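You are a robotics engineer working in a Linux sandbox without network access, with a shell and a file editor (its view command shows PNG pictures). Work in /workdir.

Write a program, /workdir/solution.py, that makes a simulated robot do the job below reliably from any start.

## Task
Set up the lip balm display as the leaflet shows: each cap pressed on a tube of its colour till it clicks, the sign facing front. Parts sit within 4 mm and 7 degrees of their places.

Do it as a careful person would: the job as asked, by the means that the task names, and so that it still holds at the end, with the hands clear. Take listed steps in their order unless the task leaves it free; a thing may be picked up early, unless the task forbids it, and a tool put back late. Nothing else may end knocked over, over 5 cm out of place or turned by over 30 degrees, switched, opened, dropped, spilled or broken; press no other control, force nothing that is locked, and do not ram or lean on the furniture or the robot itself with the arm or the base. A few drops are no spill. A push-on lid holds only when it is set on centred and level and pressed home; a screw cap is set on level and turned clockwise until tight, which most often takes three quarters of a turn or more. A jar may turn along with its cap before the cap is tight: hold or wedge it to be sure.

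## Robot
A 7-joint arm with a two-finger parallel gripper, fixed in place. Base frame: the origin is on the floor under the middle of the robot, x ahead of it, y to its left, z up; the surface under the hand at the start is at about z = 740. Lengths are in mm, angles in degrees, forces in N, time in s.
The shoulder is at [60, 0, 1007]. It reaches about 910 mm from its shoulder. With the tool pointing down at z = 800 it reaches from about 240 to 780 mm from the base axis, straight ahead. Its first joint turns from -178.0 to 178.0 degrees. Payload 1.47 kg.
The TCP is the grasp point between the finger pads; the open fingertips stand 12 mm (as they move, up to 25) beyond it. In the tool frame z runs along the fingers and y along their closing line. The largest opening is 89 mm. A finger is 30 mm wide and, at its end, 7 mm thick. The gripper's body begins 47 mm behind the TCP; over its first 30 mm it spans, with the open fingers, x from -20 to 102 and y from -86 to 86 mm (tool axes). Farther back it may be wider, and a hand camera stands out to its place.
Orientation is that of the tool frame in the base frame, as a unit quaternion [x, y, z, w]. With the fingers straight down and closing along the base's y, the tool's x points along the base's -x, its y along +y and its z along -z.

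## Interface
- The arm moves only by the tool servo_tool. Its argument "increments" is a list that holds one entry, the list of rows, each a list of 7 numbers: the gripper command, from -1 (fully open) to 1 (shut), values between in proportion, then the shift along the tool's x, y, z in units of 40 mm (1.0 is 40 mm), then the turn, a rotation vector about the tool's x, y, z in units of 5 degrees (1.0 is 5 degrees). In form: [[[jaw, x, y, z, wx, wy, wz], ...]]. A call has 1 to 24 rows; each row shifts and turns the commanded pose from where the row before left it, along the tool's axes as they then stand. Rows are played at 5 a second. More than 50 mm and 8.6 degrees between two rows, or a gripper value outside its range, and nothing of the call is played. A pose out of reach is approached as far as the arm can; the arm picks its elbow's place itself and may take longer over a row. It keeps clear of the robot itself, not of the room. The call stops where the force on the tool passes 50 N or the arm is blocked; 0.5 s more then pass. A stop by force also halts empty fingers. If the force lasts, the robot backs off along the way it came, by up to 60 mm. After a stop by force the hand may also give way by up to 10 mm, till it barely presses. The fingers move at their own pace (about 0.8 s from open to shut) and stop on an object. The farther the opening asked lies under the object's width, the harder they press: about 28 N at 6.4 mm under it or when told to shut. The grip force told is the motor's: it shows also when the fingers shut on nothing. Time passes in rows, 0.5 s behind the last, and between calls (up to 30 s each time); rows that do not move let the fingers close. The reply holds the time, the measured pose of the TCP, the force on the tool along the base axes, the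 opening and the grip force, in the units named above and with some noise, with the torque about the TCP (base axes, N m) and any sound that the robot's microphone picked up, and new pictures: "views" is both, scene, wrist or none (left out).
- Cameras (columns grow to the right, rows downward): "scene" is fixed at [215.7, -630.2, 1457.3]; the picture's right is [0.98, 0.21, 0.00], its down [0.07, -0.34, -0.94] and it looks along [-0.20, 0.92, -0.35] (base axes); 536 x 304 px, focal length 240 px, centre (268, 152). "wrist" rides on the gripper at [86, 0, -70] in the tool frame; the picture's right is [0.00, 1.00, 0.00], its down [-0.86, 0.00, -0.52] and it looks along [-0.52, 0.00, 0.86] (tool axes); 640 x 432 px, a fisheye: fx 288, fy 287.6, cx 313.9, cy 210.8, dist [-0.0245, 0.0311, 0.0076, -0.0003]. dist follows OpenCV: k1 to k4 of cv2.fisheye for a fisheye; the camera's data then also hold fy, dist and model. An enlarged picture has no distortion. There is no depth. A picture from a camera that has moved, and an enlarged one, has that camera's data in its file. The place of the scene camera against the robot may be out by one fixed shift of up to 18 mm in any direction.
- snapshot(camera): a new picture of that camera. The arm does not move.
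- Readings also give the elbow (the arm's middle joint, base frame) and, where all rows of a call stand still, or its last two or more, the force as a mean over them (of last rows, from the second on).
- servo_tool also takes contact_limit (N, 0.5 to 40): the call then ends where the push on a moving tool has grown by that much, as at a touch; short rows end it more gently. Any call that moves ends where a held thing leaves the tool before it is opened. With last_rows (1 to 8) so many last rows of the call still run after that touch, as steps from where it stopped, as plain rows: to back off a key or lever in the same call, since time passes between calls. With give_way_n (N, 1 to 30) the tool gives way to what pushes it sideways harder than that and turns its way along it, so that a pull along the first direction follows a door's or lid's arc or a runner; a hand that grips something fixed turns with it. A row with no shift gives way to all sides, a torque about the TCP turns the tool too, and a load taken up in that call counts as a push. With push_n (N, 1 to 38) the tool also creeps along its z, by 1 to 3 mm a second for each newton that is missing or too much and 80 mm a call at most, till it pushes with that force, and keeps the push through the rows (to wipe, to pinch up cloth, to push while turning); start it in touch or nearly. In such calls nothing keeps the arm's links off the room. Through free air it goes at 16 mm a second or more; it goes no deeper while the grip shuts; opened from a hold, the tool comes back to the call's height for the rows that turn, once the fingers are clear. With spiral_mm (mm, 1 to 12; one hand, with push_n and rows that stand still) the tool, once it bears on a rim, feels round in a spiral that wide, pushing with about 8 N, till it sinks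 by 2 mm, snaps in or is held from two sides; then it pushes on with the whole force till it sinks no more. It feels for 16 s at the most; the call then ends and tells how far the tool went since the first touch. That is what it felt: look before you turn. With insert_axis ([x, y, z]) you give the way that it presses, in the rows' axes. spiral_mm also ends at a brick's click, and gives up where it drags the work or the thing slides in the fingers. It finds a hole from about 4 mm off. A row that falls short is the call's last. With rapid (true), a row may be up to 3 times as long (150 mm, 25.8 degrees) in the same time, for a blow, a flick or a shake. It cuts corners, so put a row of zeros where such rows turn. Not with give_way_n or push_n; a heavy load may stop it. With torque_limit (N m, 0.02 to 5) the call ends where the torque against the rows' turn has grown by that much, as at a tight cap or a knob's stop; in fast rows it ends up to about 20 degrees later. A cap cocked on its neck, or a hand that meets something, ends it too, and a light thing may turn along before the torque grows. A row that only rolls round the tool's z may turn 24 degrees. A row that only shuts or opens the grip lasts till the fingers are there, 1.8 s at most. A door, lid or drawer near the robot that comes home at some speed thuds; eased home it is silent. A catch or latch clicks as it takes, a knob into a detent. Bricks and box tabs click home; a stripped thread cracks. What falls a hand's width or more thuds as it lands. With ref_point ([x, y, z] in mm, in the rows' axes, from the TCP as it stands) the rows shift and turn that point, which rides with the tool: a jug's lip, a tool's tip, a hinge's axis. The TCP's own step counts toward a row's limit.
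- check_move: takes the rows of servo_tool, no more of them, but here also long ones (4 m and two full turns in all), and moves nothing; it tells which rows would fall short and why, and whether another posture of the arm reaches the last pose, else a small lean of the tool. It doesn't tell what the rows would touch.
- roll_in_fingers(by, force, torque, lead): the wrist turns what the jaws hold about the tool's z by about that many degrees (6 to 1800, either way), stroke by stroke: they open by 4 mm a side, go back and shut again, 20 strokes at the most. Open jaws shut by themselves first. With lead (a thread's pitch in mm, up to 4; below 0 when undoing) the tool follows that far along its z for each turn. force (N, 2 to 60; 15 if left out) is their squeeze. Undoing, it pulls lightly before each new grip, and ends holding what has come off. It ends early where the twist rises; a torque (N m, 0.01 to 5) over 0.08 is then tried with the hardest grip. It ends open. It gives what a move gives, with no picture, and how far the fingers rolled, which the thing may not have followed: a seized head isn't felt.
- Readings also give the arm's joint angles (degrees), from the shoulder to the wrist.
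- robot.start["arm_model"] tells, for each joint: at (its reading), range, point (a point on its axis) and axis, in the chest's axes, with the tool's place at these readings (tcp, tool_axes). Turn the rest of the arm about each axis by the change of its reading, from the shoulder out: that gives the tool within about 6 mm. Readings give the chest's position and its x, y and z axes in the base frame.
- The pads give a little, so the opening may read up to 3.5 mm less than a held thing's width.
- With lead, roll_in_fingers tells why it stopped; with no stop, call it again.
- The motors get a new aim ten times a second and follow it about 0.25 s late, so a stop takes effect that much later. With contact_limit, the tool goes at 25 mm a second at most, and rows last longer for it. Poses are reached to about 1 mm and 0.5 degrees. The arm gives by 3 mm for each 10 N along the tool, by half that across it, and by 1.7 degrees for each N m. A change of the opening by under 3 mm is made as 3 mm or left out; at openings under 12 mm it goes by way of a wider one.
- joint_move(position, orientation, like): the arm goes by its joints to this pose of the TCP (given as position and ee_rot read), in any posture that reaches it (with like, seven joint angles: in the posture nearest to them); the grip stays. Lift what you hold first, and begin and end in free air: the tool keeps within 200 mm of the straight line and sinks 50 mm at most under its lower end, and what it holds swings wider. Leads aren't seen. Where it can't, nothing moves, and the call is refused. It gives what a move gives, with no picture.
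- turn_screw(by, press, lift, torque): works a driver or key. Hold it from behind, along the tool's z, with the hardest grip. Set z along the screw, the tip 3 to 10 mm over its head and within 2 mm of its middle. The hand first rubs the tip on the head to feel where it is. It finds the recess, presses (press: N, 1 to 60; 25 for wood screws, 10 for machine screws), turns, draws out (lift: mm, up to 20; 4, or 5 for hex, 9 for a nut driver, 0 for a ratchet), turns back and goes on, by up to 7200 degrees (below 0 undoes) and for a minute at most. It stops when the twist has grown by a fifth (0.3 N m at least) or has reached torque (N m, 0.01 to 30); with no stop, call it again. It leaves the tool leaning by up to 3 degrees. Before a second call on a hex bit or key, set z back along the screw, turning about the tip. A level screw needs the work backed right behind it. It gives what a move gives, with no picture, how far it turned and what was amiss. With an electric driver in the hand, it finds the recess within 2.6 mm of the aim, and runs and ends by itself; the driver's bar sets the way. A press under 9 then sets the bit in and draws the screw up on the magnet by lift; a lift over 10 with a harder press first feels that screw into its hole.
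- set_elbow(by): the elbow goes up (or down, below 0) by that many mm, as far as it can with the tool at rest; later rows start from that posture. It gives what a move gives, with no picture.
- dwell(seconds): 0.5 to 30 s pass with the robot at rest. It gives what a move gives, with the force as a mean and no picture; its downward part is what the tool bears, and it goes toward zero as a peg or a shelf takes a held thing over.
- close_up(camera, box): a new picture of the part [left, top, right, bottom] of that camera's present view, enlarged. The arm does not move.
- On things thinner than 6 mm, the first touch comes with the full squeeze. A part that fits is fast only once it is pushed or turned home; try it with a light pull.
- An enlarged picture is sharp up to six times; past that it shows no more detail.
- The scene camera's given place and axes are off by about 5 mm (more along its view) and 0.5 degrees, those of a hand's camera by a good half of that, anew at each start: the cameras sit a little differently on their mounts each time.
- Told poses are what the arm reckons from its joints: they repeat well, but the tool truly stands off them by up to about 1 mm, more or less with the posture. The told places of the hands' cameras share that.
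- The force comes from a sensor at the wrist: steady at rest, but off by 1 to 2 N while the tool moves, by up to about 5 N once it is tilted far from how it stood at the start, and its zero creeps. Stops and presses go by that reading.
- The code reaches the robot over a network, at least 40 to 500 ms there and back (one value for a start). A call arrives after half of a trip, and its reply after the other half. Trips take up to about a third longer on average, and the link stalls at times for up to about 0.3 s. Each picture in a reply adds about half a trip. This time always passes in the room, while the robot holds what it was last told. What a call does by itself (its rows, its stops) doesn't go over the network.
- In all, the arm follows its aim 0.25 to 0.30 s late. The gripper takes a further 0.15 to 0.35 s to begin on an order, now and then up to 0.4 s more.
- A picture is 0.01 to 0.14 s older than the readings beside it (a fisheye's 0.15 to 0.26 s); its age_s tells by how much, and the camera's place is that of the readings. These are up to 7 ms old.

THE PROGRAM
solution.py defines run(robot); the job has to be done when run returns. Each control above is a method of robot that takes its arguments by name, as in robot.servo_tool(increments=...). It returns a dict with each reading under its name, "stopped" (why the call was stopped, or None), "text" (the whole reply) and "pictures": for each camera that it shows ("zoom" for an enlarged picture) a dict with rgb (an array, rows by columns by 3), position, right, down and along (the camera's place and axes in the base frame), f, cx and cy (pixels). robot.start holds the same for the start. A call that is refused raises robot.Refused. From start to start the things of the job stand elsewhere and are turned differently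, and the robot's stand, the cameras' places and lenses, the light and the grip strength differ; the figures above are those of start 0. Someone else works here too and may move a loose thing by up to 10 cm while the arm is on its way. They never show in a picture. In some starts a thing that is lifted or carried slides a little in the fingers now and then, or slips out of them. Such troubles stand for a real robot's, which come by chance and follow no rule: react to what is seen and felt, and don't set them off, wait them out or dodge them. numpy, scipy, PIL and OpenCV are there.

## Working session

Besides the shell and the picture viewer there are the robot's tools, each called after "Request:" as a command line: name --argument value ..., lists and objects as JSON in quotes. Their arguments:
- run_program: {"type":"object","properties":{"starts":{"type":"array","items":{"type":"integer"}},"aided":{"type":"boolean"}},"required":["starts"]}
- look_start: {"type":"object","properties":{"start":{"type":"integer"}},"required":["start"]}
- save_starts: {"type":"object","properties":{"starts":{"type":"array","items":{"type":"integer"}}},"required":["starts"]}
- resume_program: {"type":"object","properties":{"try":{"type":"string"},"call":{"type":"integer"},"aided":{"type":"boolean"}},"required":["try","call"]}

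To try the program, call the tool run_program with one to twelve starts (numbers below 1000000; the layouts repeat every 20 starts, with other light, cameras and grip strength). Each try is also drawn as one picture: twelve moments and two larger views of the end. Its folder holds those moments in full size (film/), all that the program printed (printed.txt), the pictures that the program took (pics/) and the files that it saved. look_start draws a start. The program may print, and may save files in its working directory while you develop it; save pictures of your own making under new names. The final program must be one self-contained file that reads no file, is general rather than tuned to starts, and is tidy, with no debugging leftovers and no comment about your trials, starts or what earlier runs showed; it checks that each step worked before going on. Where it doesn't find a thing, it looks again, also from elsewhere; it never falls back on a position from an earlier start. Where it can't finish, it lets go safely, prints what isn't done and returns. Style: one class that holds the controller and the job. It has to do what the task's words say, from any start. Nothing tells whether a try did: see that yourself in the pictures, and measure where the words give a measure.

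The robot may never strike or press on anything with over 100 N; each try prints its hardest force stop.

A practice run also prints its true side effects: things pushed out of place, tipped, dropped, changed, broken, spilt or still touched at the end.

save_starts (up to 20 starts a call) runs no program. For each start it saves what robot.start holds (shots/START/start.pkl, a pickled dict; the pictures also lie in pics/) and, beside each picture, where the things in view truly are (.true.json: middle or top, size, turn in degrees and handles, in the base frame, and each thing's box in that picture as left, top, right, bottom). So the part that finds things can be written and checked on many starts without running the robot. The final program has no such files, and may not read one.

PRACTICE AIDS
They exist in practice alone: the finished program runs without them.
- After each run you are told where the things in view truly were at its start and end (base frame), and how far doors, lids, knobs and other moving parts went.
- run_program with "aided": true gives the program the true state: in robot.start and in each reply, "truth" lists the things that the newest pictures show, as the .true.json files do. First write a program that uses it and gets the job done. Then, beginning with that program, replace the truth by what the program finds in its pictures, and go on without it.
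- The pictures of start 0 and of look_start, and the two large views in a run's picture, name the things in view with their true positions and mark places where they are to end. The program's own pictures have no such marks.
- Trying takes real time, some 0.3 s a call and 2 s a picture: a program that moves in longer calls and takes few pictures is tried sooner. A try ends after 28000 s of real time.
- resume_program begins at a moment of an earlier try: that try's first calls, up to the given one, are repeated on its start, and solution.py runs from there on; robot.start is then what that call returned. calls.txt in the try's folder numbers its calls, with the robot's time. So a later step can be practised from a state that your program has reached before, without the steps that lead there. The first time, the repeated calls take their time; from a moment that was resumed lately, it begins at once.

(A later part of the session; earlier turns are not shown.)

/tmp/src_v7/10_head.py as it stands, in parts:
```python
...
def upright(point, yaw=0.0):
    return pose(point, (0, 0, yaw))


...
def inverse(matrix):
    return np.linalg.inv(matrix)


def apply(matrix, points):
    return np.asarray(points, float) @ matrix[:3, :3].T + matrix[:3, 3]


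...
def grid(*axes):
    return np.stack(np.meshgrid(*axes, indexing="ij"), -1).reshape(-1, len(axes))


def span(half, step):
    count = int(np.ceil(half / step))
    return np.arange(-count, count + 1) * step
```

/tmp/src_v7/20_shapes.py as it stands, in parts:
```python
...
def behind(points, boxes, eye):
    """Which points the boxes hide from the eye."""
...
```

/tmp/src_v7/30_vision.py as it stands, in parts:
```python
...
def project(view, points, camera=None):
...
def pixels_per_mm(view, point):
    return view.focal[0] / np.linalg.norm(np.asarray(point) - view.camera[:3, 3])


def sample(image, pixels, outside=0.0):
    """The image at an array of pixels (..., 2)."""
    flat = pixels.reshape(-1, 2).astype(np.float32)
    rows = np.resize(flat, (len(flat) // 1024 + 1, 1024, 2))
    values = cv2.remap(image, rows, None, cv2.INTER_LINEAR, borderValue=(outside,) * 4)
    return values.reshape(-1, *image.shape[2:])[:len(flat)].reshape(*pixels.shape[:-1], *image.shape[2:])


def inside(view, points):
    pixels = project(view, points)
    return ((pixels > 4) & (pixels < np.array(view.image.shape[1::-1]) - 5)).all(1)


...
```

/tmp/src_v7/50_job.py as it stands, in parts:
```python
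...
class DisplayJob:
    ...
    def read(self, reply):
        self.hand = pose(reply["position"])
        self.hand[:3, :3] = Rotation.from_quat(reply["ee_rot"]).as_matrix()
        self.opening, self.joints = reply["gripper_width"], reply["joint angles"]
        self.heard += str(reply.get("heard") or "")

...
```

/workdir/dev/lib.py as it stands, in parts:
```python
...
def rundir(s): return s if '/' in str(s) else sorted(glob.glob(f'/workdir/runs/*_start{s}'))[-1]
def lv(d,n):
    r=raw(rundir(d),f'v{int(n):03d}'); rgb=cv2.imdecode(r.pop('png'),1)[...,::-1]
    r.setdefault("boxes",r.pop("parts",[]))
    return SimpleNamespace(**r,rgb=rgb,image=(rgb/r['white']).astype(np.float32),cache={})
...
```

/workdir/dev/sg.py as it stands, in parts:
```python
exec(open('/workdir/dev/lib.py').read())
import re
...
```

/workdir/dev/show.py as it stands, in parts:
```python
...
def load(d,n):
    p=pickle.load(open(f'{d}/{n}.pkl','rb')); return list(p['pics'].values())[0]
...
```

```bash
cd /workdir && cat src/30_vision.py; python -m pyflakes solution.py 2>&1 | head; awk 'length>130' solution.py | wc -l
```

```text
# ---------------------------------------------------------------- pictures

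def table_colour(rgb):
    """The colour of the bare table, which serves as white."""
    pixels = rgb[::3, ::3].reshape(-1, 3) + 1.0
    tint = np.log(pixels[:, ::2] / pixels[:, 1:2])
    white, limit = np.array([0.05, -0.08]), 0.2
    for _ in range(4):
        grey = (np.linalg.norm(tint - white, axis=1) < limit) & (pixels[:, 1] > np.median(pixels[:, 1]))
        if grey.sum() < 50:
            return np.full(3, pixels[:, 1].mean())
        white, limit = np.median(tint[grey], 0), 0.08
    return np.median(pixels[grey], 0)


def make_view(picture, mount, white, hand, opening, boxes):
    """A picture with its camera's pose put right by mount, and the boxes of what may block its view."""
    left, _, right = np.linalg.svd(np.array([picture["right"], picture["down"], picture["along"]]).T)
    told = pose(picture["position"])
    told[:3, :3] = left @ right
    return SimpleNamespace(
        told=told, camera=told @ mount, hand=hand, cache={}, boxes=boxes,
        fingers=[(hand, low, high) for low, high in finger_boxes(opening)],
        focal=np.array([picture["f"], picture.get("fy", picture["f"])]),
        centre=np.array([picture["cx"], picture["cy"]]), fisheye=picture.get("dist"),
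        rgb=picture["rgb"], image=(picture["rgb"] / white).astype(np.float32))


def project(view, points, camera=None):
    camera = view.camera if camera is None else camera
    local = (np.asarray(points, float) - camera[:3, 3]) @ camera[:3, :3]
    if view.fisheye is None:
        return local[..., :2] / np.maximum(local[..., 2:], 1.0) * view.focal + view.centre
    angle = np.arctan2(np.linalg.norm(local[..., :2], axis=-1, keepdims=True), local[..., 2:])
    bent = angle * (1 + sum(k * np.minimum(angle, 1.4) ** (2 * i + 2) for i, k in enumerate(view.fisheye)))
    return unit(local[..., :2]) * bent * view.focal + view.centre


def pixels_per_mm(view, point):
    return view.focal[0] / np.linalg.norm(np.asarray(point) - view.camera[:3, 3])


def sample(image, pixels, outside=0.0):
    """The image at an array of pixels (..., 2)."""
    flat = pixels.reshape(-1, 2).astype(np.float32)
    rows = np.resize(flat, (len(flat) // 1024 + 1, 1024, 2))
    values = cv2.remap(image, rows, None, cv2.INTER_LINEAR, borderValue=(outside,) * 4)
    return values.reshape(-1, *image.shape[2:])[:len(flat)].reshape(*pixels.shape[:-1], *image.shape[2:])


def inside(view, points):
    pixels = project(view, points)
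    return ((pixels > 4) & (pixels < np.array(view.image.shape[1::-1]) - 5)).all(1)


def hidden(view, points, middle):
    """Which points lie outside the picture, or behind the hand or a thing other than that at middle."""
    boxes = view.fingers + [box for box in view.boxes if distance(middle, box) > 4]
    return ~inside(view, points) | behind(points, boxes, view.camera[:3, 3])


def colour_map(view, colour):
    """1 where the picture has that colour."""
    if "hsv" not in view.cache:
        view.cache["hsv"] = cv2.split(cv2.cvtColor(cv2.GaussianBlur(view.image, (0, 0), 0.8), cv2.COLOR_RGB2HSV))
    if colour not in view.cache:
        hue, strength, value = view.cache["hsv"]

        def tint(low, high, least, most=1.0):
            return (hue > low) & (hue < high) & (strength > least) & (strength <= most) & (value > 0.1)
        masks = {"mint": lambda: tint(112, 172, 0.13), "rose": lambda: tint(305, 356, 0.12),
                 "honey": lambda: tint(37, 62, 0.53) | tint(42, 62, 0.3),
                 "wood": lambda: tint(29, 50, 0.24, 0.6), "brown": lambda: tint(12, 31, 0.33),
                 "blue": lambda: tint(190, 240, 0.2), "green": lambda: tint(80, 172, 0.12),
                 "table": lambda: (strength < 0.14) & (value > 0.3), "lit": lambda: (strength < 0.14) & (value > 0.68)}
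        view.cache[colour] = masks[colour]().astype(np.float32)
    return view.cache[colour]


def edge_map(view, blur):
    """How strongly an edge runs through each pixel, as (cos, sin) of twice its normal's angle."""
    blur = max(0.7, round(blur * 2) / 2)
    if blur not in view.cache:
        smooth = cv2.GaussianBlur(view.image, (0, 0), 0.6 * blur)
        scale = 0.3 * blur / (smooth.mean(2, keepdims=True) + 0.2)
        gx, gy = cv2.Sobel(smooth, -1, 1, 0) * scale, cv2.Sobel(smooth, -1, 0, 1) * scale
        tensor = cv2.GaussianBlur(np.dstack([(gx * gx - gy * gy).sum(2), (2 * gx * gy).sum(2),
                                             (gx * gx + gy * gy).sum(2)]), (0, 0), 0.6 * blur)
        size = np.sqrt(tensor[..., 2:])
        view.cache[blur] = np.ascontiguousarray(tensor[..., :2] / (size + 1e-4) / (size + 0.15))
    return view.cache[blur]


def seen_edges(view, part, place):
    """The part's outline at that place: its points in its own frame and in the base frame, and
    their normals in the picture."""
    local, tangents = outline(part.kind, apply(inverse(place), view.camera[:3, 3]))
    keep = local[:, 2] >= part.sunk
    local, tangents = local[keep], tangents[keep]
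    points = apply(place, local)
    run = unit(project(view, apply(place, local + 0.2 * tangents)) - project(view, points))
    return local, points, run[:, ::-1] * (1, -1)


def colour_share(view, part, place, shifts):
    """How much of the part's skin shows its colour, for each shift of the place."""
    colour, points = skin(part.kind, part.colour, apply(inverse(place), view.camera[:3, 3]))
    points = apply(place, points)
    visible = ~hidden(view, points, middle_of(part, place))
    if abs(shifts).max() < 12 and visible.sum() > 2:
        points = points[visible]
    return sample(colour_map(view, colour), project(view, points + shifts[:, None])).mean(1)


def scan(view, part, places, shifts, step, count):
    """The count best (score, pose) among all shifts of the places, well apart from one another."""
    found = []
    for place in places:
        middle = shifts.mean(0)
        place, moves = shifted(place, middle), shifts - middle
        colours = colour_share(view, part, place, moves)
        likely = np.argsort(-colours)[:2500]
        likely = likely[colours[likely] > 0.3]
        if not len(likely):
            continue
        _, points, normals = seen_edges(view, part, place)
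        thin = slice(None, None, max(1, len(points) // 100))
        if count == 1:
            thin = ~hidden(view, points, middle_of(part, place))
        doubled = np.stack([normals[:, 0] ** 2 - normals[:, 1] ** 2, 2 * normals.prod(1)], 1)[thin]
        edges = edge_map(view, 0.6 * step * pixels_per_mm(view, points.mean(0)))
        fits = (sample(edges, project(view, points[thin] + moves[likely, None])) * doubled).sum(2).mean(1)
        scores = fits + 0.3 * colours[likely]
        for _ in range(count):
            best = scores.argmax()
            if scores[best] > 0:
                found.append((scores[best], shifted(place, moves[likely[best]])))
            scores[np.linalg.norm(moves[likely] - moves[likely[best]], axis=1) < 3 * step] = 0
    return sorted(found, key=lambda item: -item[0])[:count]


def match_edges(view, part, place, reach):
    """For the outline's visible points: the nearest clear edge within reach (mm) in the picture."""
    local, points, normals = seen_edges(view, part, place)
    visible = ~hidden(view, points, middle_of(part, place))
    local, points, normals = local[visible], points[visible], normals[visible]
    scale = pixels_per_mm(view, apply(place, local.mean(0)) if len(local) else place[:3, 3])
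    reach = max(reach * scale, 1.5)
    steps = span(reach + 2, 0.5)
    pixels = project(view, points)
    across = normals[:, None, None] * steps[:, None, None]
    beside = (normals[:, ::-1] * (1, -1))[:, None, None] * span(1.5, 0.75)[:, None]
    profile = sample(view.image, pixels[:, None, None] + across + beside, np.nan).mean(2)
    rise = np.linalg.norm(profile[:, 4:] - profile[:, :-4], axis=2)
    rise = np.nan_to_num(rise / (profile.mean(2).mean(1, keepdims=True) + 0.2))
    before, here, after = rise[:, :-2], rise[:, 1:-1], rise[:, 2:]
    offsets = steps[3:-3] + 0.25 * (before - after) / np.minimum(before - 2 * here + after, -1e-9)
    peaks = (here >= before) & (here > after) & (here > 0.045)
    merit = np.where(peaks, np.minimum(here, 0.5) ** 0.7 * np.exp(-np.where(peaks, offsets / reach, 0) ** 2), 0)
    best = (np.arange(len(local)), merit.argmax(1))
    found = peaks[best]
    offset = np.where(found, offsets[best], np.inf)
    return SimpleNamespace(local=local[found], normals=normals[found], weight=np.minimum(here[best][found] / 0.2, 1),
                           pixels=pixels[found] + normals[found] * offset[found, None], scale=scale,
                           share=(abs(offset) < max(0.9, 0.3 * scale)).sum() / max(len(local), 28))


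def edge_errors(view, matches, place, camera=None):
    """How far (mm) the outline lies from the edges that were matched."""
    apart = project(view, apply(place, matches.local), camera) - matches.pixels
    return (apart * matches.normals).sum(1) / matches.scale


def refine(view, part, place, play, frame=None, reaches=(2.0, 1.2, 0.7, 0.5)):
    """Fits the pose to the picture's edges. play tells how far it may shift along and turn about
    the axes of frame (by default, level axes at its own origin). Returns pose and quality."""
    frame = pose(place[:3, 3]) if frame is None else frame
    within, play, change = inverse(frame) @ place, np.asarray(play, float), np.zeros(6)

    def placed(by):
        return frame @ pose(*np.split(by * play, 2)) @ within
    for reach in reaches:
        matches = match_edges(view, part, placed(change), reach)
        if len(matches.local) < 8:
            return place, 0.0
        for _ in range(3):
            errors = edge_errors(view, matches, placed(change))
            slopes = np.stack([(edge_errors(view, matches, placed(change + 1e-3 * axis)) - errors) / 1e-3
                               for axis in np.eye(6)], 1)
            weights = matches.weight / (1 + (errors / max(0.3 * reach, 0.4 / matches.scale)) ** 2) / 0.3 ** 2
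            change -= np.linalg.solve(slopes.T * weights @ slopes + np.eye(6), slopes.T * weights @ errors + change)
    place = placed(change)
    matches = match_edges(view, part, place, reaches[-1])
    colour = colour_share(view, part, place, np.zeros((1, 3)))[0]
    return place, matches.share * min(1.0, 0.4 + colour)


def locate(view, part, places, shifts, step, play, frame=None, count=3):
    """The best (pose, quality) of the part among all shifts of the places."""
    fits = [refine(view, part, place, play, frame, (1.2 * step, 0.7 * step, 0.7, 0.5))
            for _, place in scan(view, part, places, shifts, step, count)]
    return max(fits, key=lambda fit: fit[1], default=(places[0], 0.0))


def calibrate(views, stand):
    """The camera's true pose in its told frame, and the stand's pose, from views on all sides."""
    matches = []
    for view in views:
        place, quality = locate(view, stand, [stand.pose @ upright((0, 0, 0), a) for a in span(3, 1.5)],
                                grid(span(22, 2), span(22, 2), span(12, 6)), 2, (5, 5, 5, 0.5, 0.5, 3), count=2)
        if quality > 0.5:
            matches.append((view, match_edges(view, stand, place, 0.5), place))
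    if len(matches) < 3 or max(gap(m[2], matches[0][2]) for m in matches) > 32:
        return None

    def unpack(x):
        return pose(x[:3], x[3:6]), stand.pose @ upright((x[6], x[7], 0), x[8])

    def errors(x):
        mount, place = unpack(x)
        return np.concatenate([edge_errors(view, found, place, view.told @ mount) for view, found, _ in matches]
                              + [x[:6] * (0.2, 0.2, 0.2, 2, 2, 2)])
    result = least_squares(errors, np.zeros(9), loss="soft_l1", f_scale=0.5)
    return unpack(result.x) if np.median(abs(result.fun)) < 0.5 else None


def on_level(view, pixel, level):
    """The point at that height which shows at a pixel of the fisheye's picture."""
    offset = (np.asarray(pixel) - view.centre) / view.focal
    angle = bent = np.linalg.norm(offset)
    for _ in range(5):
        angle = bent / (1 + sum(k * angle ** (2 * i + 2) for i, k in enumerate(view.fisheye)))
    ray = view.camera[:3, :3] @ np.append(unit(offset) * np.sin(angle), np.cos(angle))
    return view.camera[:3, 3] + ray * (level - view.camera[2, 3]) / min(ray[2], -0.05)


def blobs(view, colour, least, most):
    """The patches of that colour within the arm's reach and of a size (mm) between least and most,
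    as points a little over the table."""
    _, _, stats, middles = cv2.connectedComponentsWithStats(colour_map(view, colour).astype(np.uint8))
    spots = [(on_level(view, middle, TABLE + 30), np.sqrt(stat[4])) for stat, middle in zip(stats[1:], middles[1:])
             if stat[4] > 8]
    return [spot for spot, size in spots
            if least < size / pixels_per_mm(view, spot) < most and 150 < np.linalg.norm((spot - SHOULDER)[:2]) < 840]


def ground_share(view, colour, point, *radii):
    """How much of the level rings round the point shows that colour."""
    points = np.vstack([ring(point, radius, 24)[0] for radius in radii])
    return sample(colour_map(view, colour), project(view, points)).mean()


def covers_neck(view, cap):
    """Whether the cap's colour shows where a bare tube has its white neck."""
    facing = heading(apply(inverse(cap.pose), view.camera[:3, 3]))
    band = [0.42 * SIZE["cap"][0] * along(facing + turn) + z * UP for turn, z in grid((-50, -15, 15, 50), (8, 10, 12))]
    return sample(colour_map(view, cap.colour), project(view, apply(cap.pose, band))).mean() > 0.72


def hollowness(view, part, place):
    """How sharply a cap's mouth or a post's slot stands out from its border where that pose would have it;
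    an end that is out of sight gets the benefit of the doubt."""
    if part.kind == "cap":
        probes = [(place, -UP, [ring((0, 0, z), radius, 24)[0] for radius in (5.3, 7.3)]) for z in span(1.5 * lying(part), 1.5)]
    else:
        top = SIZE["post"][2]
        probes = [(place @ upright((0, 0, 0), roll), face, [line + (0, y, 0) for y in (0, -4.2, 4.2)])
                  for roll in range(0, 360, 90)
                  for face, line in ((UP, grid(range(2, 7), [0], [top])), (along(0), grid([7], [0], top - np.arange(4, 41, 6))))]
    contrasts = []
    for frame, face, lines in probes:
        points = apply(frame, lines)
        facing = unit(view.camera[:3, 3] - points[0].mean(0)) @ frame[:3, :3] @ face
        inner, *border = sample(view.image, project(view, points))
        steps = np.linalg.norm(inner - np.clip(inner, np.min(border, 0), np.max(border, 0)), axis=1)
        if facing > 0.15 and hidden(view, points[0], middle_of(part)).mean() < 0.5:
            contrasts.append(np.percentile(steps / np.linalg.norm(border[0] + 0.02, axis=1), 30))
        elif face[2]:
            contrasts.append(FAINTEST_HOLLOW[part.kind])
    return max(contrasts)


def right_way_round(view, part):
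    """Above 0 where the picture shows the ends of a cap or a post as its pose has them, below 0 where swapped."""
    return hollowness(view, part, part.pose) - hollowness(view, part, end_for_end(part))
python3.13: No module named pyflakes
4
```

Request:
run_program --starts '[109]'

```text
start 109: the program ran to its end; ended at 660 s after 356 calls; force stops 0; side effects: none; picture: runs/048_start109/film.png
truly, at the start (base frame, mm): display stand middle [498.0, 237.0, 766.0], turned 60.0 degrees; mint lip balm middle [334.0, 361.0, 776.0], turned -113.0 degrees; rose lip balm middle [266.0, 368.0, 776.0], turned -88.0 degrees; honey lip balm middle [347.0, 428.0, 776.0], turned -63.0 degrees; mint lip balm middle [294.0, 331.0, 776.0], turned -38.0 degrees; rose lip balm middle [374.0, 391.0, 776.0], turned -13.0 degrees; honey lip balm middle [307.0, 398.0, 776.0], turned 12.0 degrees; sign post middle [685.0, 136.0, 806.0], turned -47.0 degrees; sign post middle [726.0, 92.0, 806.0], turned -137.0 degrees; display sign middle [732.0, 139.0, 781.0], turned -47.0 degrees; balm cap middle [509.0, 17.0, 757.0], turned 129.0 degrees; balm cap middle [616.0, 44.0, 757.0], turned 129.0 degrees; balm cap middle [577.0, 13.0, 757.0], turned 129.0 degrees; balm cap middle [587.0, 80.0, 757.0], turned 129.0 degrees; balm cap middle [548.0, 48.0, 757.0], turned 129.0 degrees; balm cap middle [538.0, -19.0, 757.0], turned 129.0 degrees
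truly, at the end (base frame, mm): display stand middle [498.0, 237.0, 766.0], turned 60.0 degrees; mint lip balm middle [515.0, 175.0, 781.0], turned 168.0 degrees; rose lip balm middle [497.0, 238.0, 803.0], turned -103.0 degrees; honey lip balm middle [560.0, 253.0, 781.0], turned -151.0 degrees; mint lip balm middle [474.0, 199.0, 803.0], turned -89.0 degrees; rose lip balm middle [538.0, 214.0, 781.0], turned -137.0 degrees; honey lip balm middle [519.0, 277.0, 803.0], turned -71.0 degrees; sign post middle [421.0, 203.0, 824.0], turned 60.0 degrees; sign post middle [489.0, 320.0, 824.0], turned -120.0 degrees; display sign middle [455.0, 262.0, 875.0], turned 60.0 degrees; balm cap middle [474.0, 199.0, 830.0], turned -176.0 degrees; balm cap middle [538.0, 214.0, 809.0], turned 121.0 degrees; balm cap middle [560.0, 253.0, 808.0], turned 92.0 degrees; balm cap middle [515.0, 175.0, 808.0], turned 125.0 degrees; balm cap middle [497.0, 238.0, 830.0], turned 174.0 degrees; balm cap middle [519.0, 277.0, 830.0], turned -180.0 degrees
The display is set up.
```

View /workdir/runs/048_start109/film.png

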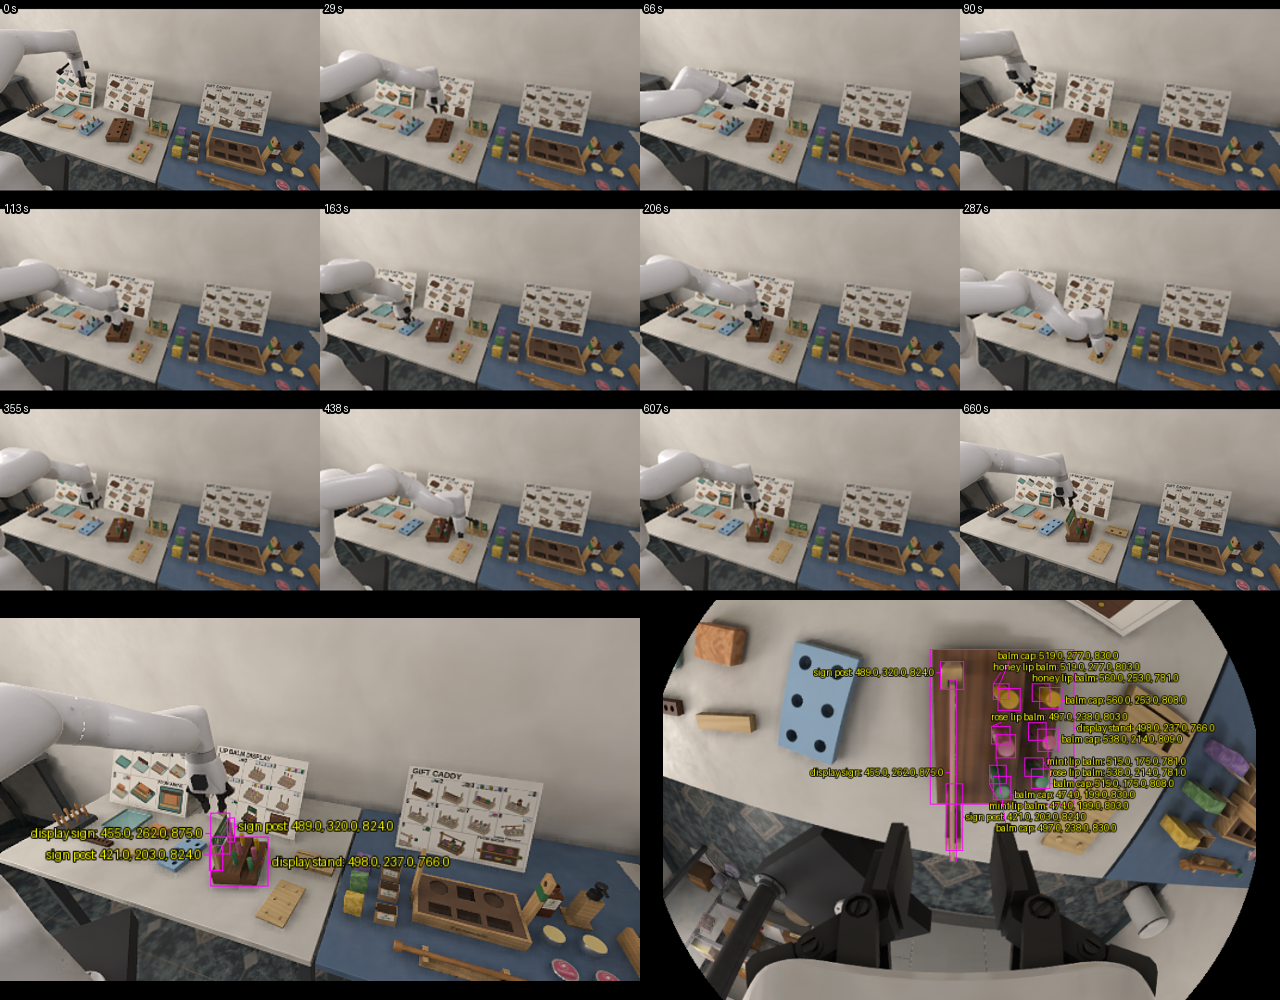

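```bash
cd /workdir && ls runs/048_start109 runs/048_start109/film; cat runs/048_start109/printed.txt; cat dev/sum.py; grep -c snap runs/048_start109/calls.txt; head -5 runs/048_start109/calls.txt
```

```text
runs/048_start109:
calls.txt
film
film.png
pics
printed.txt
solution.py

runs/048_start109/film:
00_0s.png
01_29s.png
02_66s.png
03_90s.png
04_113s.png
05_163s.png
06_206s.png
07_287s.png
08_355s.png
09_438s.png
10_607s.png
11_660s.png
The display is set up.
# per run: pecks, presses, setbacks, stand shift
import re,sys,glob
for d in sorted(sum([glob.glob(f'runs/{p}*') for p in sys.argv[1:]],[])):
    L=open(d+'/log.txt').read().splitlines(); out=[]; mode=None
    for l in L:
        m=re.search(r'> (\w+) ?(.*) call',l)
        if m:
            mode=m.group(1)
            if mode=='find_hole': out.append([kind,0])
            if mode=='press_home': out.append(['!',0])
            if mode=='set_in': kind=[k for k in ('tube','cap','post','sign') if k in m.group(2)][0][0]
        elif 'contact_limit' in l and mode in('find_hole','press_home'): out[-1][1]+=1
    first=[l for l in L if 'do_step' in l]
    print(d[5:],' '.join(f'{k}{n}' for k,n in out),'| stock',first[0].split()[-1] if first else '-','|',L[-1])
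    for l in L:
        if 'move from' in l or 'left the tool |' in l or 'thud' in l: print('     ',re.sub(r'\s+',' ',l)[:520])
6
1 0.2 s snapshot
2 1.4 s servo_tool
3 4.8 s joint_move
4 6.8 s servo_tool
5 7.0 s snapshot
```

```bash
cd /workdir && ls runs | head -40; ls dev | head -80; ls shots/3 shots/3/pics 2>/dev/null; python - <<'E'
import json,glob
f=glob.glob('shots/3/**/*wrist*.true.json',recursive=True)
print(f)
print(open(f[0]).read()[:1500])
E
```

```text
002_start1
003_start0
004_start0
005_start0
006_start0
007_start0
008_start0
009_start0
021_start40
021_start41
021_start42
021_start43
022_start44
022_start45
022_start47
022_start48
023_start49
023_start50
023_start51
023_start52
023_start53
023_start54
023_start55
023_start56
023_start57
023_start58
024_start58
028_start60
028_start63
029_start60
029_start61
030_start65
030_start66
030_start67
030_start68
031_start65
032_start65
033_start65
033_start66
033_start68
ba.py
base_explore.py
col.py
crop.py
dims.py
dims2.py
dr.py
drop.py
ed.py
ends.py
ends2.py
ends3.py
fs.py
geo.py
hooks.py
hs.py
leaf.png
lib.py
m_scene_0.png
m_scene_12.png
m_scene_18.png
m_scene_6.png
m_wrist_0.png
m_wrist_12.png
m_wrist_18.png
m_wrist_6.png
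mont.py
mounts.pkl
ng.py
out.png
out2.png
out3.png
pf.py
q.py
sg.py
show.py
st0.py
stat.py
stock.py
sum.py
t1.py
t2.py
t3.py
t4.py
th.py
tl.py
tops.py
tr.py
track.py
v.py
vis.py
wrong.py
z.py
shots/3:
pics
start.pkl

shots/3/pics:
000_scene.json
000_scene.png
000_scene.true.json
000_wrist.json
000_wrist.png
000_wrist.true.json
['shots/3/pics/000_wrist.true.json']
{"time_s": 0.0, "things": [{"name": "display stand", "centre": [481.0, 425.0, 766.0], "size": [176.0, 140.0, 52.0], "yaw": -28.0, "tilt": 0, "foot_top_z": [740.0, 792.0], "box": [298, 286, 402, 365]}, {"name": "mint lip balm", "centre": [279.0, 496.0, 776.0], "size": [15.0, 15.0, 62.0], "yaw": -83.0, "tilt": 0, "foot_top_z": [745.0, 807.0], "box": [390, 253, 406, 279]}, {"name": "rose lip balm", "centre": [217.0, 468.0, 776.0], "size": [15.0, 15.0, 62.0], "yaw": -58.0, "tilt": 0, "foot_top_z": [745.0, 807.0], "box": [379, 222, 396, 250]}, {"name": "honey lip balm", "centre": [257.0, 560.0, 776.0], "size": [15.0, 15.0, 62.0], "yaw": -33.0, "tilt": 0, "foot_top_z": [745.0, 807.0], "box": [427, 240, 446, 266]}, {"name": "mint lip balm", "centre": [260.0, 450.0, 776.0], "size": [15.0, 15.0, 62.0], "yaw": -8.0, "tilt": 0, "foot_top_z": [745.0, 807.0], "box": [365, 245, 380, 272]}, {"name": "rose lip balm", "centre": [299.0, 541.0, 776.0], "size": [15.0, 15.0, 62.0], "yaw": 17.0, "tilt": 0, "foot_top_z": [745.0, 807.0], "box": [411, 260, 430, 286]}, {"name": "honey lip balm", "centre": [237.0, 514.0, 776.0], "size": [15.0, 15.0, 62.0], "yaw": 42.0, "tilt": 0, "foot_top_z": [745.0, 807.0], "box": [404, 233, 422, 259]}, {"name": "sign post", "centre": [664.0, 341.0, 806.0], "size": [14.0, 14.0, 125.0], "yaw": -59.0, "tilt": 0, "foot_top_z": [744.0, 869.0], "box": [302, 365, 312, 406]}, {"name": "sign post", "centre": [695.0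, 290.0, 806.0], "size": [14.0, 14.0, 125.0], "yaw": -149.0, 
```

View /workdir/dev/leaf.png

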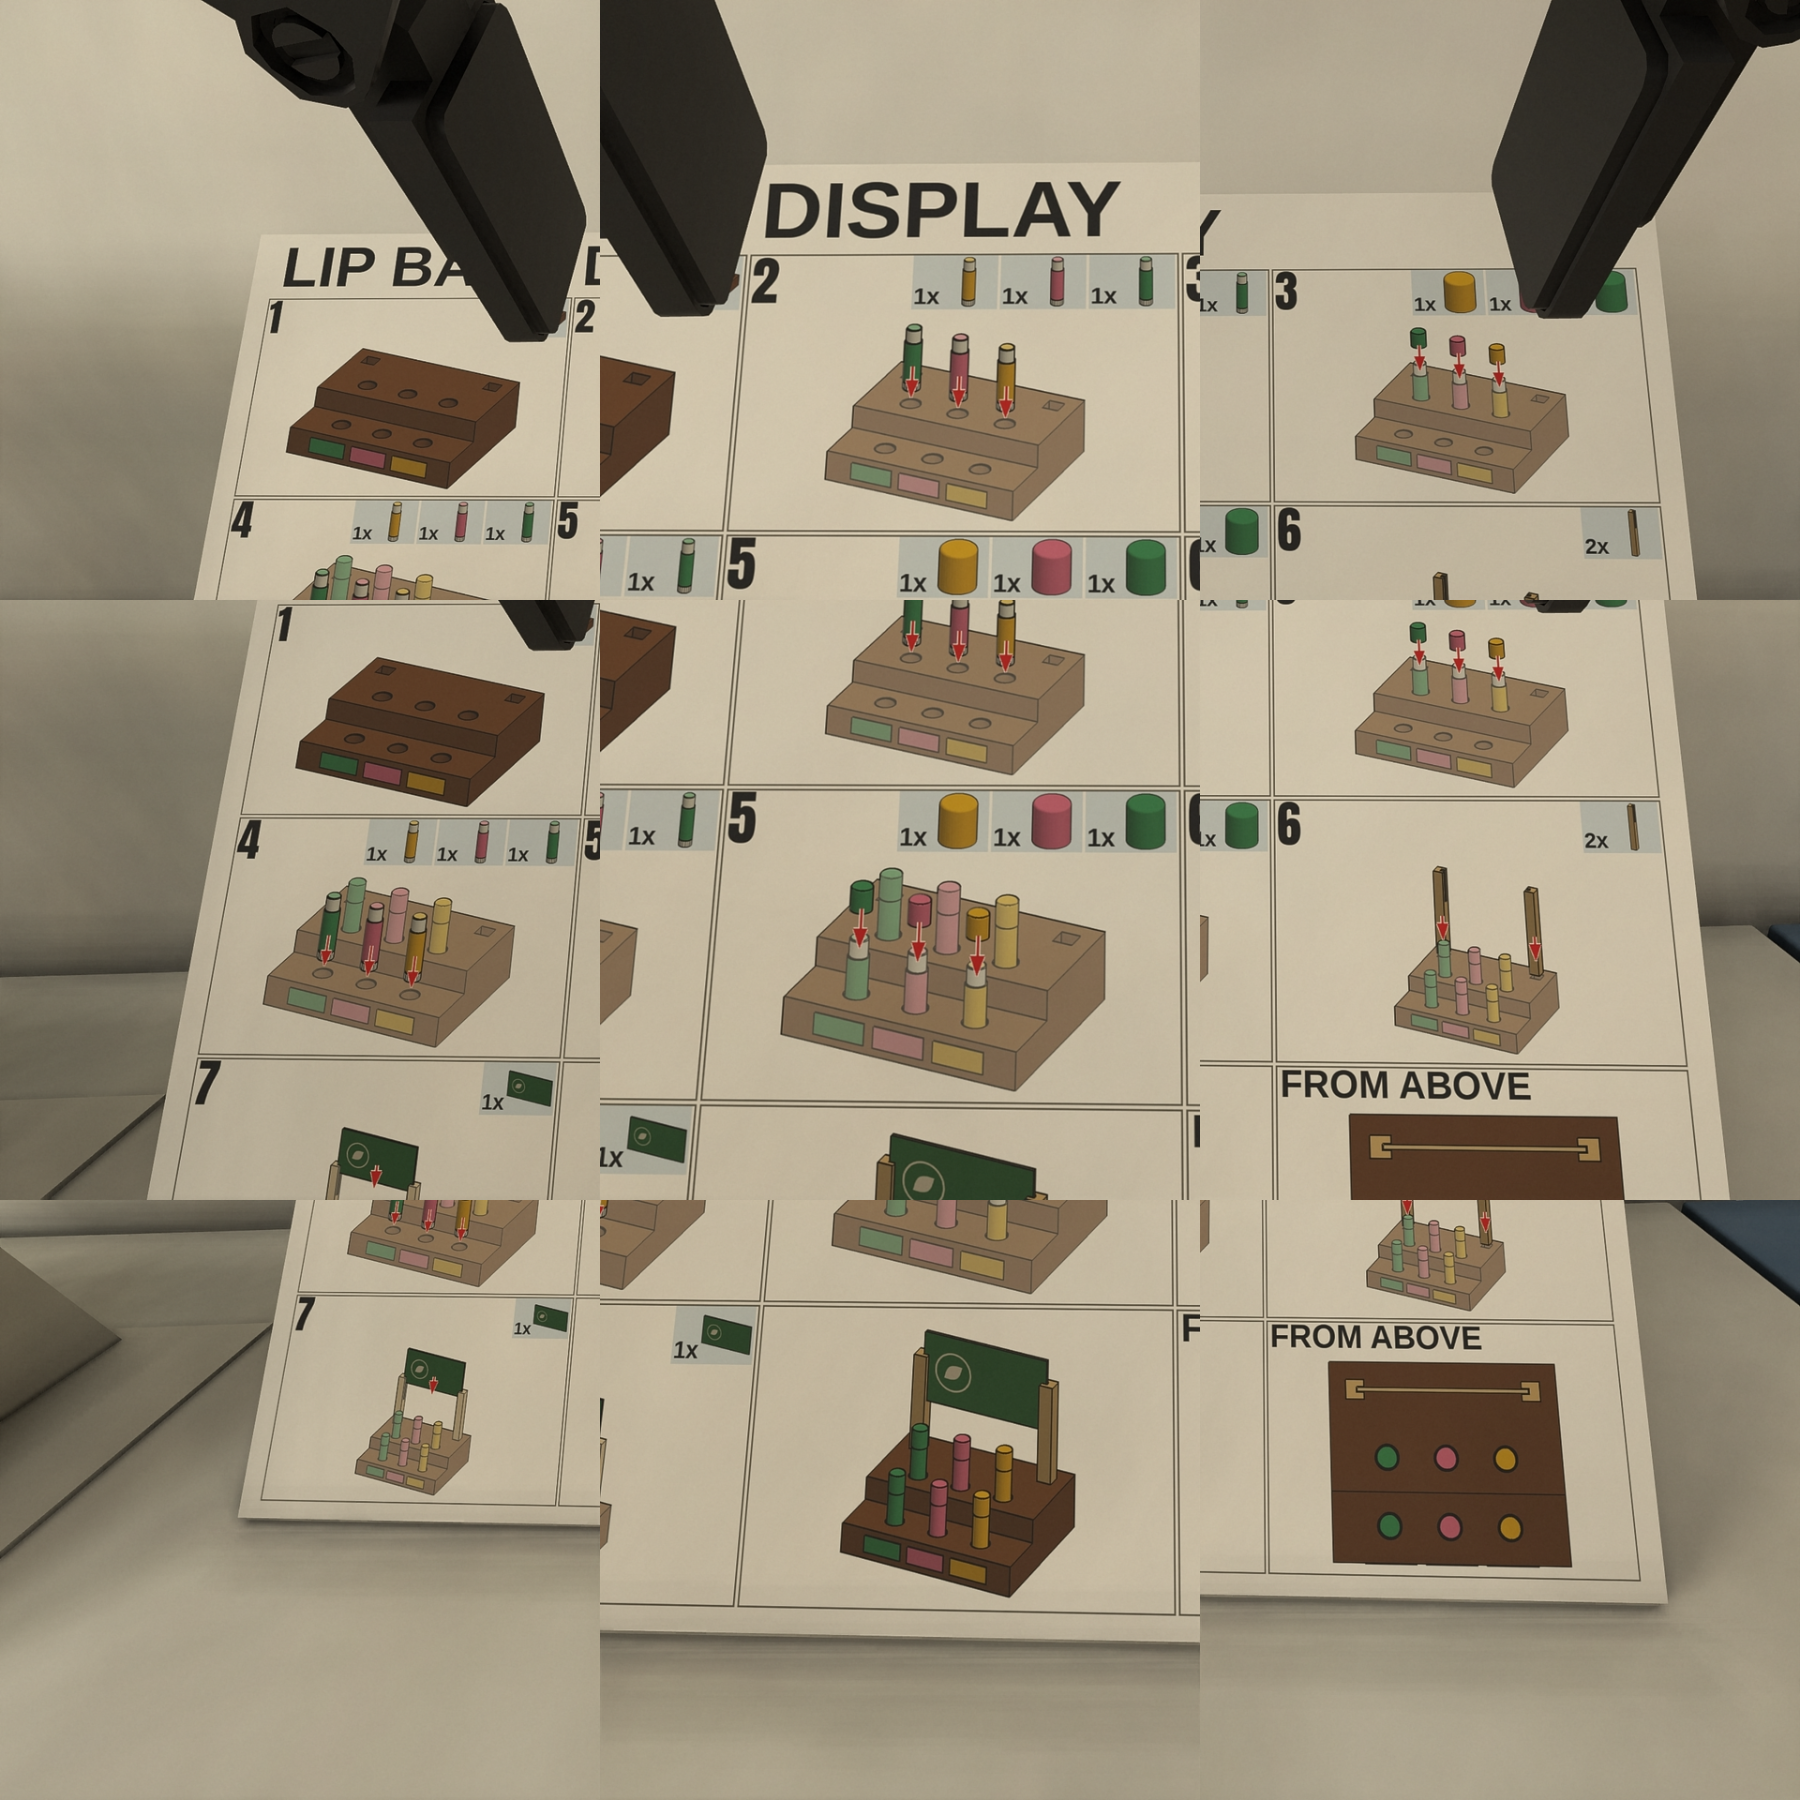

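```bash
cd /workdir && cat dev/lib.py | head -40; ls runs/039_start86 | head -8; ls runs | tail -50 | tr '\n' ' '
```

```text
import pickle,glob,time,sys,os
for f in sorted(glob.glob('/workdir/src/*.py')): exec(compile(open(f).read(),f,'exec'))
np.set_printoptions(precision=2,suppress=True,linewidth=200)
def Part(kind,colour=None,pose=None,sunk=0): return SimpleNamespace(kind=kind,colour=colour,pose=pose,sunk=sunk)
def raw(d,n): return pickle.load(open(f'{d}/{n}.pkl','rb'))
def getview(d,n,mount=np.eye(4),white=None):
    r=raw(d,n); pic=list(r['pics'].values())[0]; H=pose(r['p']); H[:3,:3]=r['R']
    if white is None: white=table_colour(pic['rgb'])
    return make_view(pic,mount,white,H,r['o']['gripper_width'],[])
def rundir(s): return s if '/' in str(s) else sorted(glob.glob(f'/workdir/runs/*_start{s}'))[-1]
def lv(d,n):
    r=raw(rundir(d),f'v{int(n):03d}'); rgb=cv2.imdecode(r.pop('png'),1)[...,::-1]
    r.setdefault("boxes",r.pop("parts",[]))
    return SimpleNamespace(**r,rgb=rgb,image=(rgb/r['white']).astype(np.float32),cache={})
def draw(view,items,im=None):
    im=np.clip(view.image[...,::-1]*150,0,255).astype(np.uint8).copy() if im is None else im
    for part,place in items:
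        _,P,_=seen_edges(view,part,place); h=hidden(view,P,middle_of(part,place))
        for a,k in zip(project(view,P),h):
            if abs(a).max()<5000: cv2.circle(im,tuple(np.round(a*8).astype(int)),8,(255,128,0) if k else (0,0,255),-1,cv2.LINE_AA,shift=3)
    return im
def sheet(ims,k=3,size=640,name='/workdir/dev/out.png'):
    ims=[cv2.copyMakeBorder(i,0,max(0,640-i.shape[0]),0,max(0,640-i.shape[1]),0) for i in ims]
    ims=[cv2.resize(i,(size,size),interpolation=cv2.INTER_AREA) for i in ims]
    k=min(k,len(ims))
    while len(ims)%k: ims.append(ims[0]*0)
    cv2.imwrite(name,np.vstack([np.hstack(ims[i:i+k]) for i in range(0,len(ims),k)]))
def desc(P): return f'{P[:3,3].round(2)} yaw {heading(P[:3,0]):.2f} lean {lean_of(P):.2f}'
calls.txt
film
film.png
fits.pkl
log.txt
pics
printed.txt
solution.py
033_start66 033_start68 034_start69 034_start70 034_start71 034_start72 034_start73 034_start74 035_start75 036_start76 036_start77 036_start78 036_start79 036_start80 036_start81 036_start82 036_start83 036_start84 036_start85 037_start78 038_start78 039_start86 039_start87 039_start88 039_start89 039_start90 039_start91 039_start92 039_start93 039_start94 039_start95 040_start100 040_start101 040_start96 040_start97 040_start98 040_start99 041_start102 041_start103 041_start104 042_start105 042_start106 042_start107 042_start108 043_start106 044_start106 045_start106 046_start106 047_start107 048_start109 
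```

```bash
cd /workdir && cat > dev/labels.py <<'E'
exec(open('/workdir/dev/lib.py').read())
import re
ims=[]
for s in range(76,96):
    d=rundir(s); L=open(d+'/log.txt').read()
    m=re.search(r'mount .*\] \[ *([-\d.]+) +([-\d.]+) +740\. *\] yaw ([-\d.]+)',L)
    S=upright((float(m[1]),float(m[2]),740),float(m[3]))
    xs=np.linspace(-88,88,352); zs=np.linspace(30,0,60)
    X,Z=np.meshgrid(xs,zs); P=apply(S,np.stack([X,np.full_like(X,-70.),Z],-1).reshape(-1,3))
    best=None
    for f in sorted(glob.glob(d+'/v*.pkl')):
        r=pickle.load(open(f,'rb')); v=SimpleNamespace(**r)
        eye=apply(inverse(S),v.camera[:3,3])-(0,-70,15)
        face=-eye[1]/np.linalg.norm(eye)
        if face<0.1: continue
        v=lv(d,int(f[-7:-4]))
        T=apply(S,grid(span(60,15),[-70.5],[15]))
        if (~inside(v,T)|behind(T,v.fingers,v.camera[:3,3])).any(): continue
        sc=face*pixels_per_mm(v,T[4])
        if best is None or sc>best[0]: best=(sc,v)
    if best is None: im=np.zeros((60,352,3),np.uint8)
    else:
        v=best[1]; im=np.clip(sample(v.image,project(v,P)).reshape(60,352,3)[...,::-1]*260,0,255).astype(np.uint8).copy()
    cv2.putText(im,str(s%20),(2,20),0,0.7,(255,255,255),2); ims.append(im)
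cv2.imwrite('dev/out.png',np.vstack([np.hstack(ims[i:i+2]) for i in range(0,20,2)]))
E
python dev/labels.py
```

```text
(no output)
```

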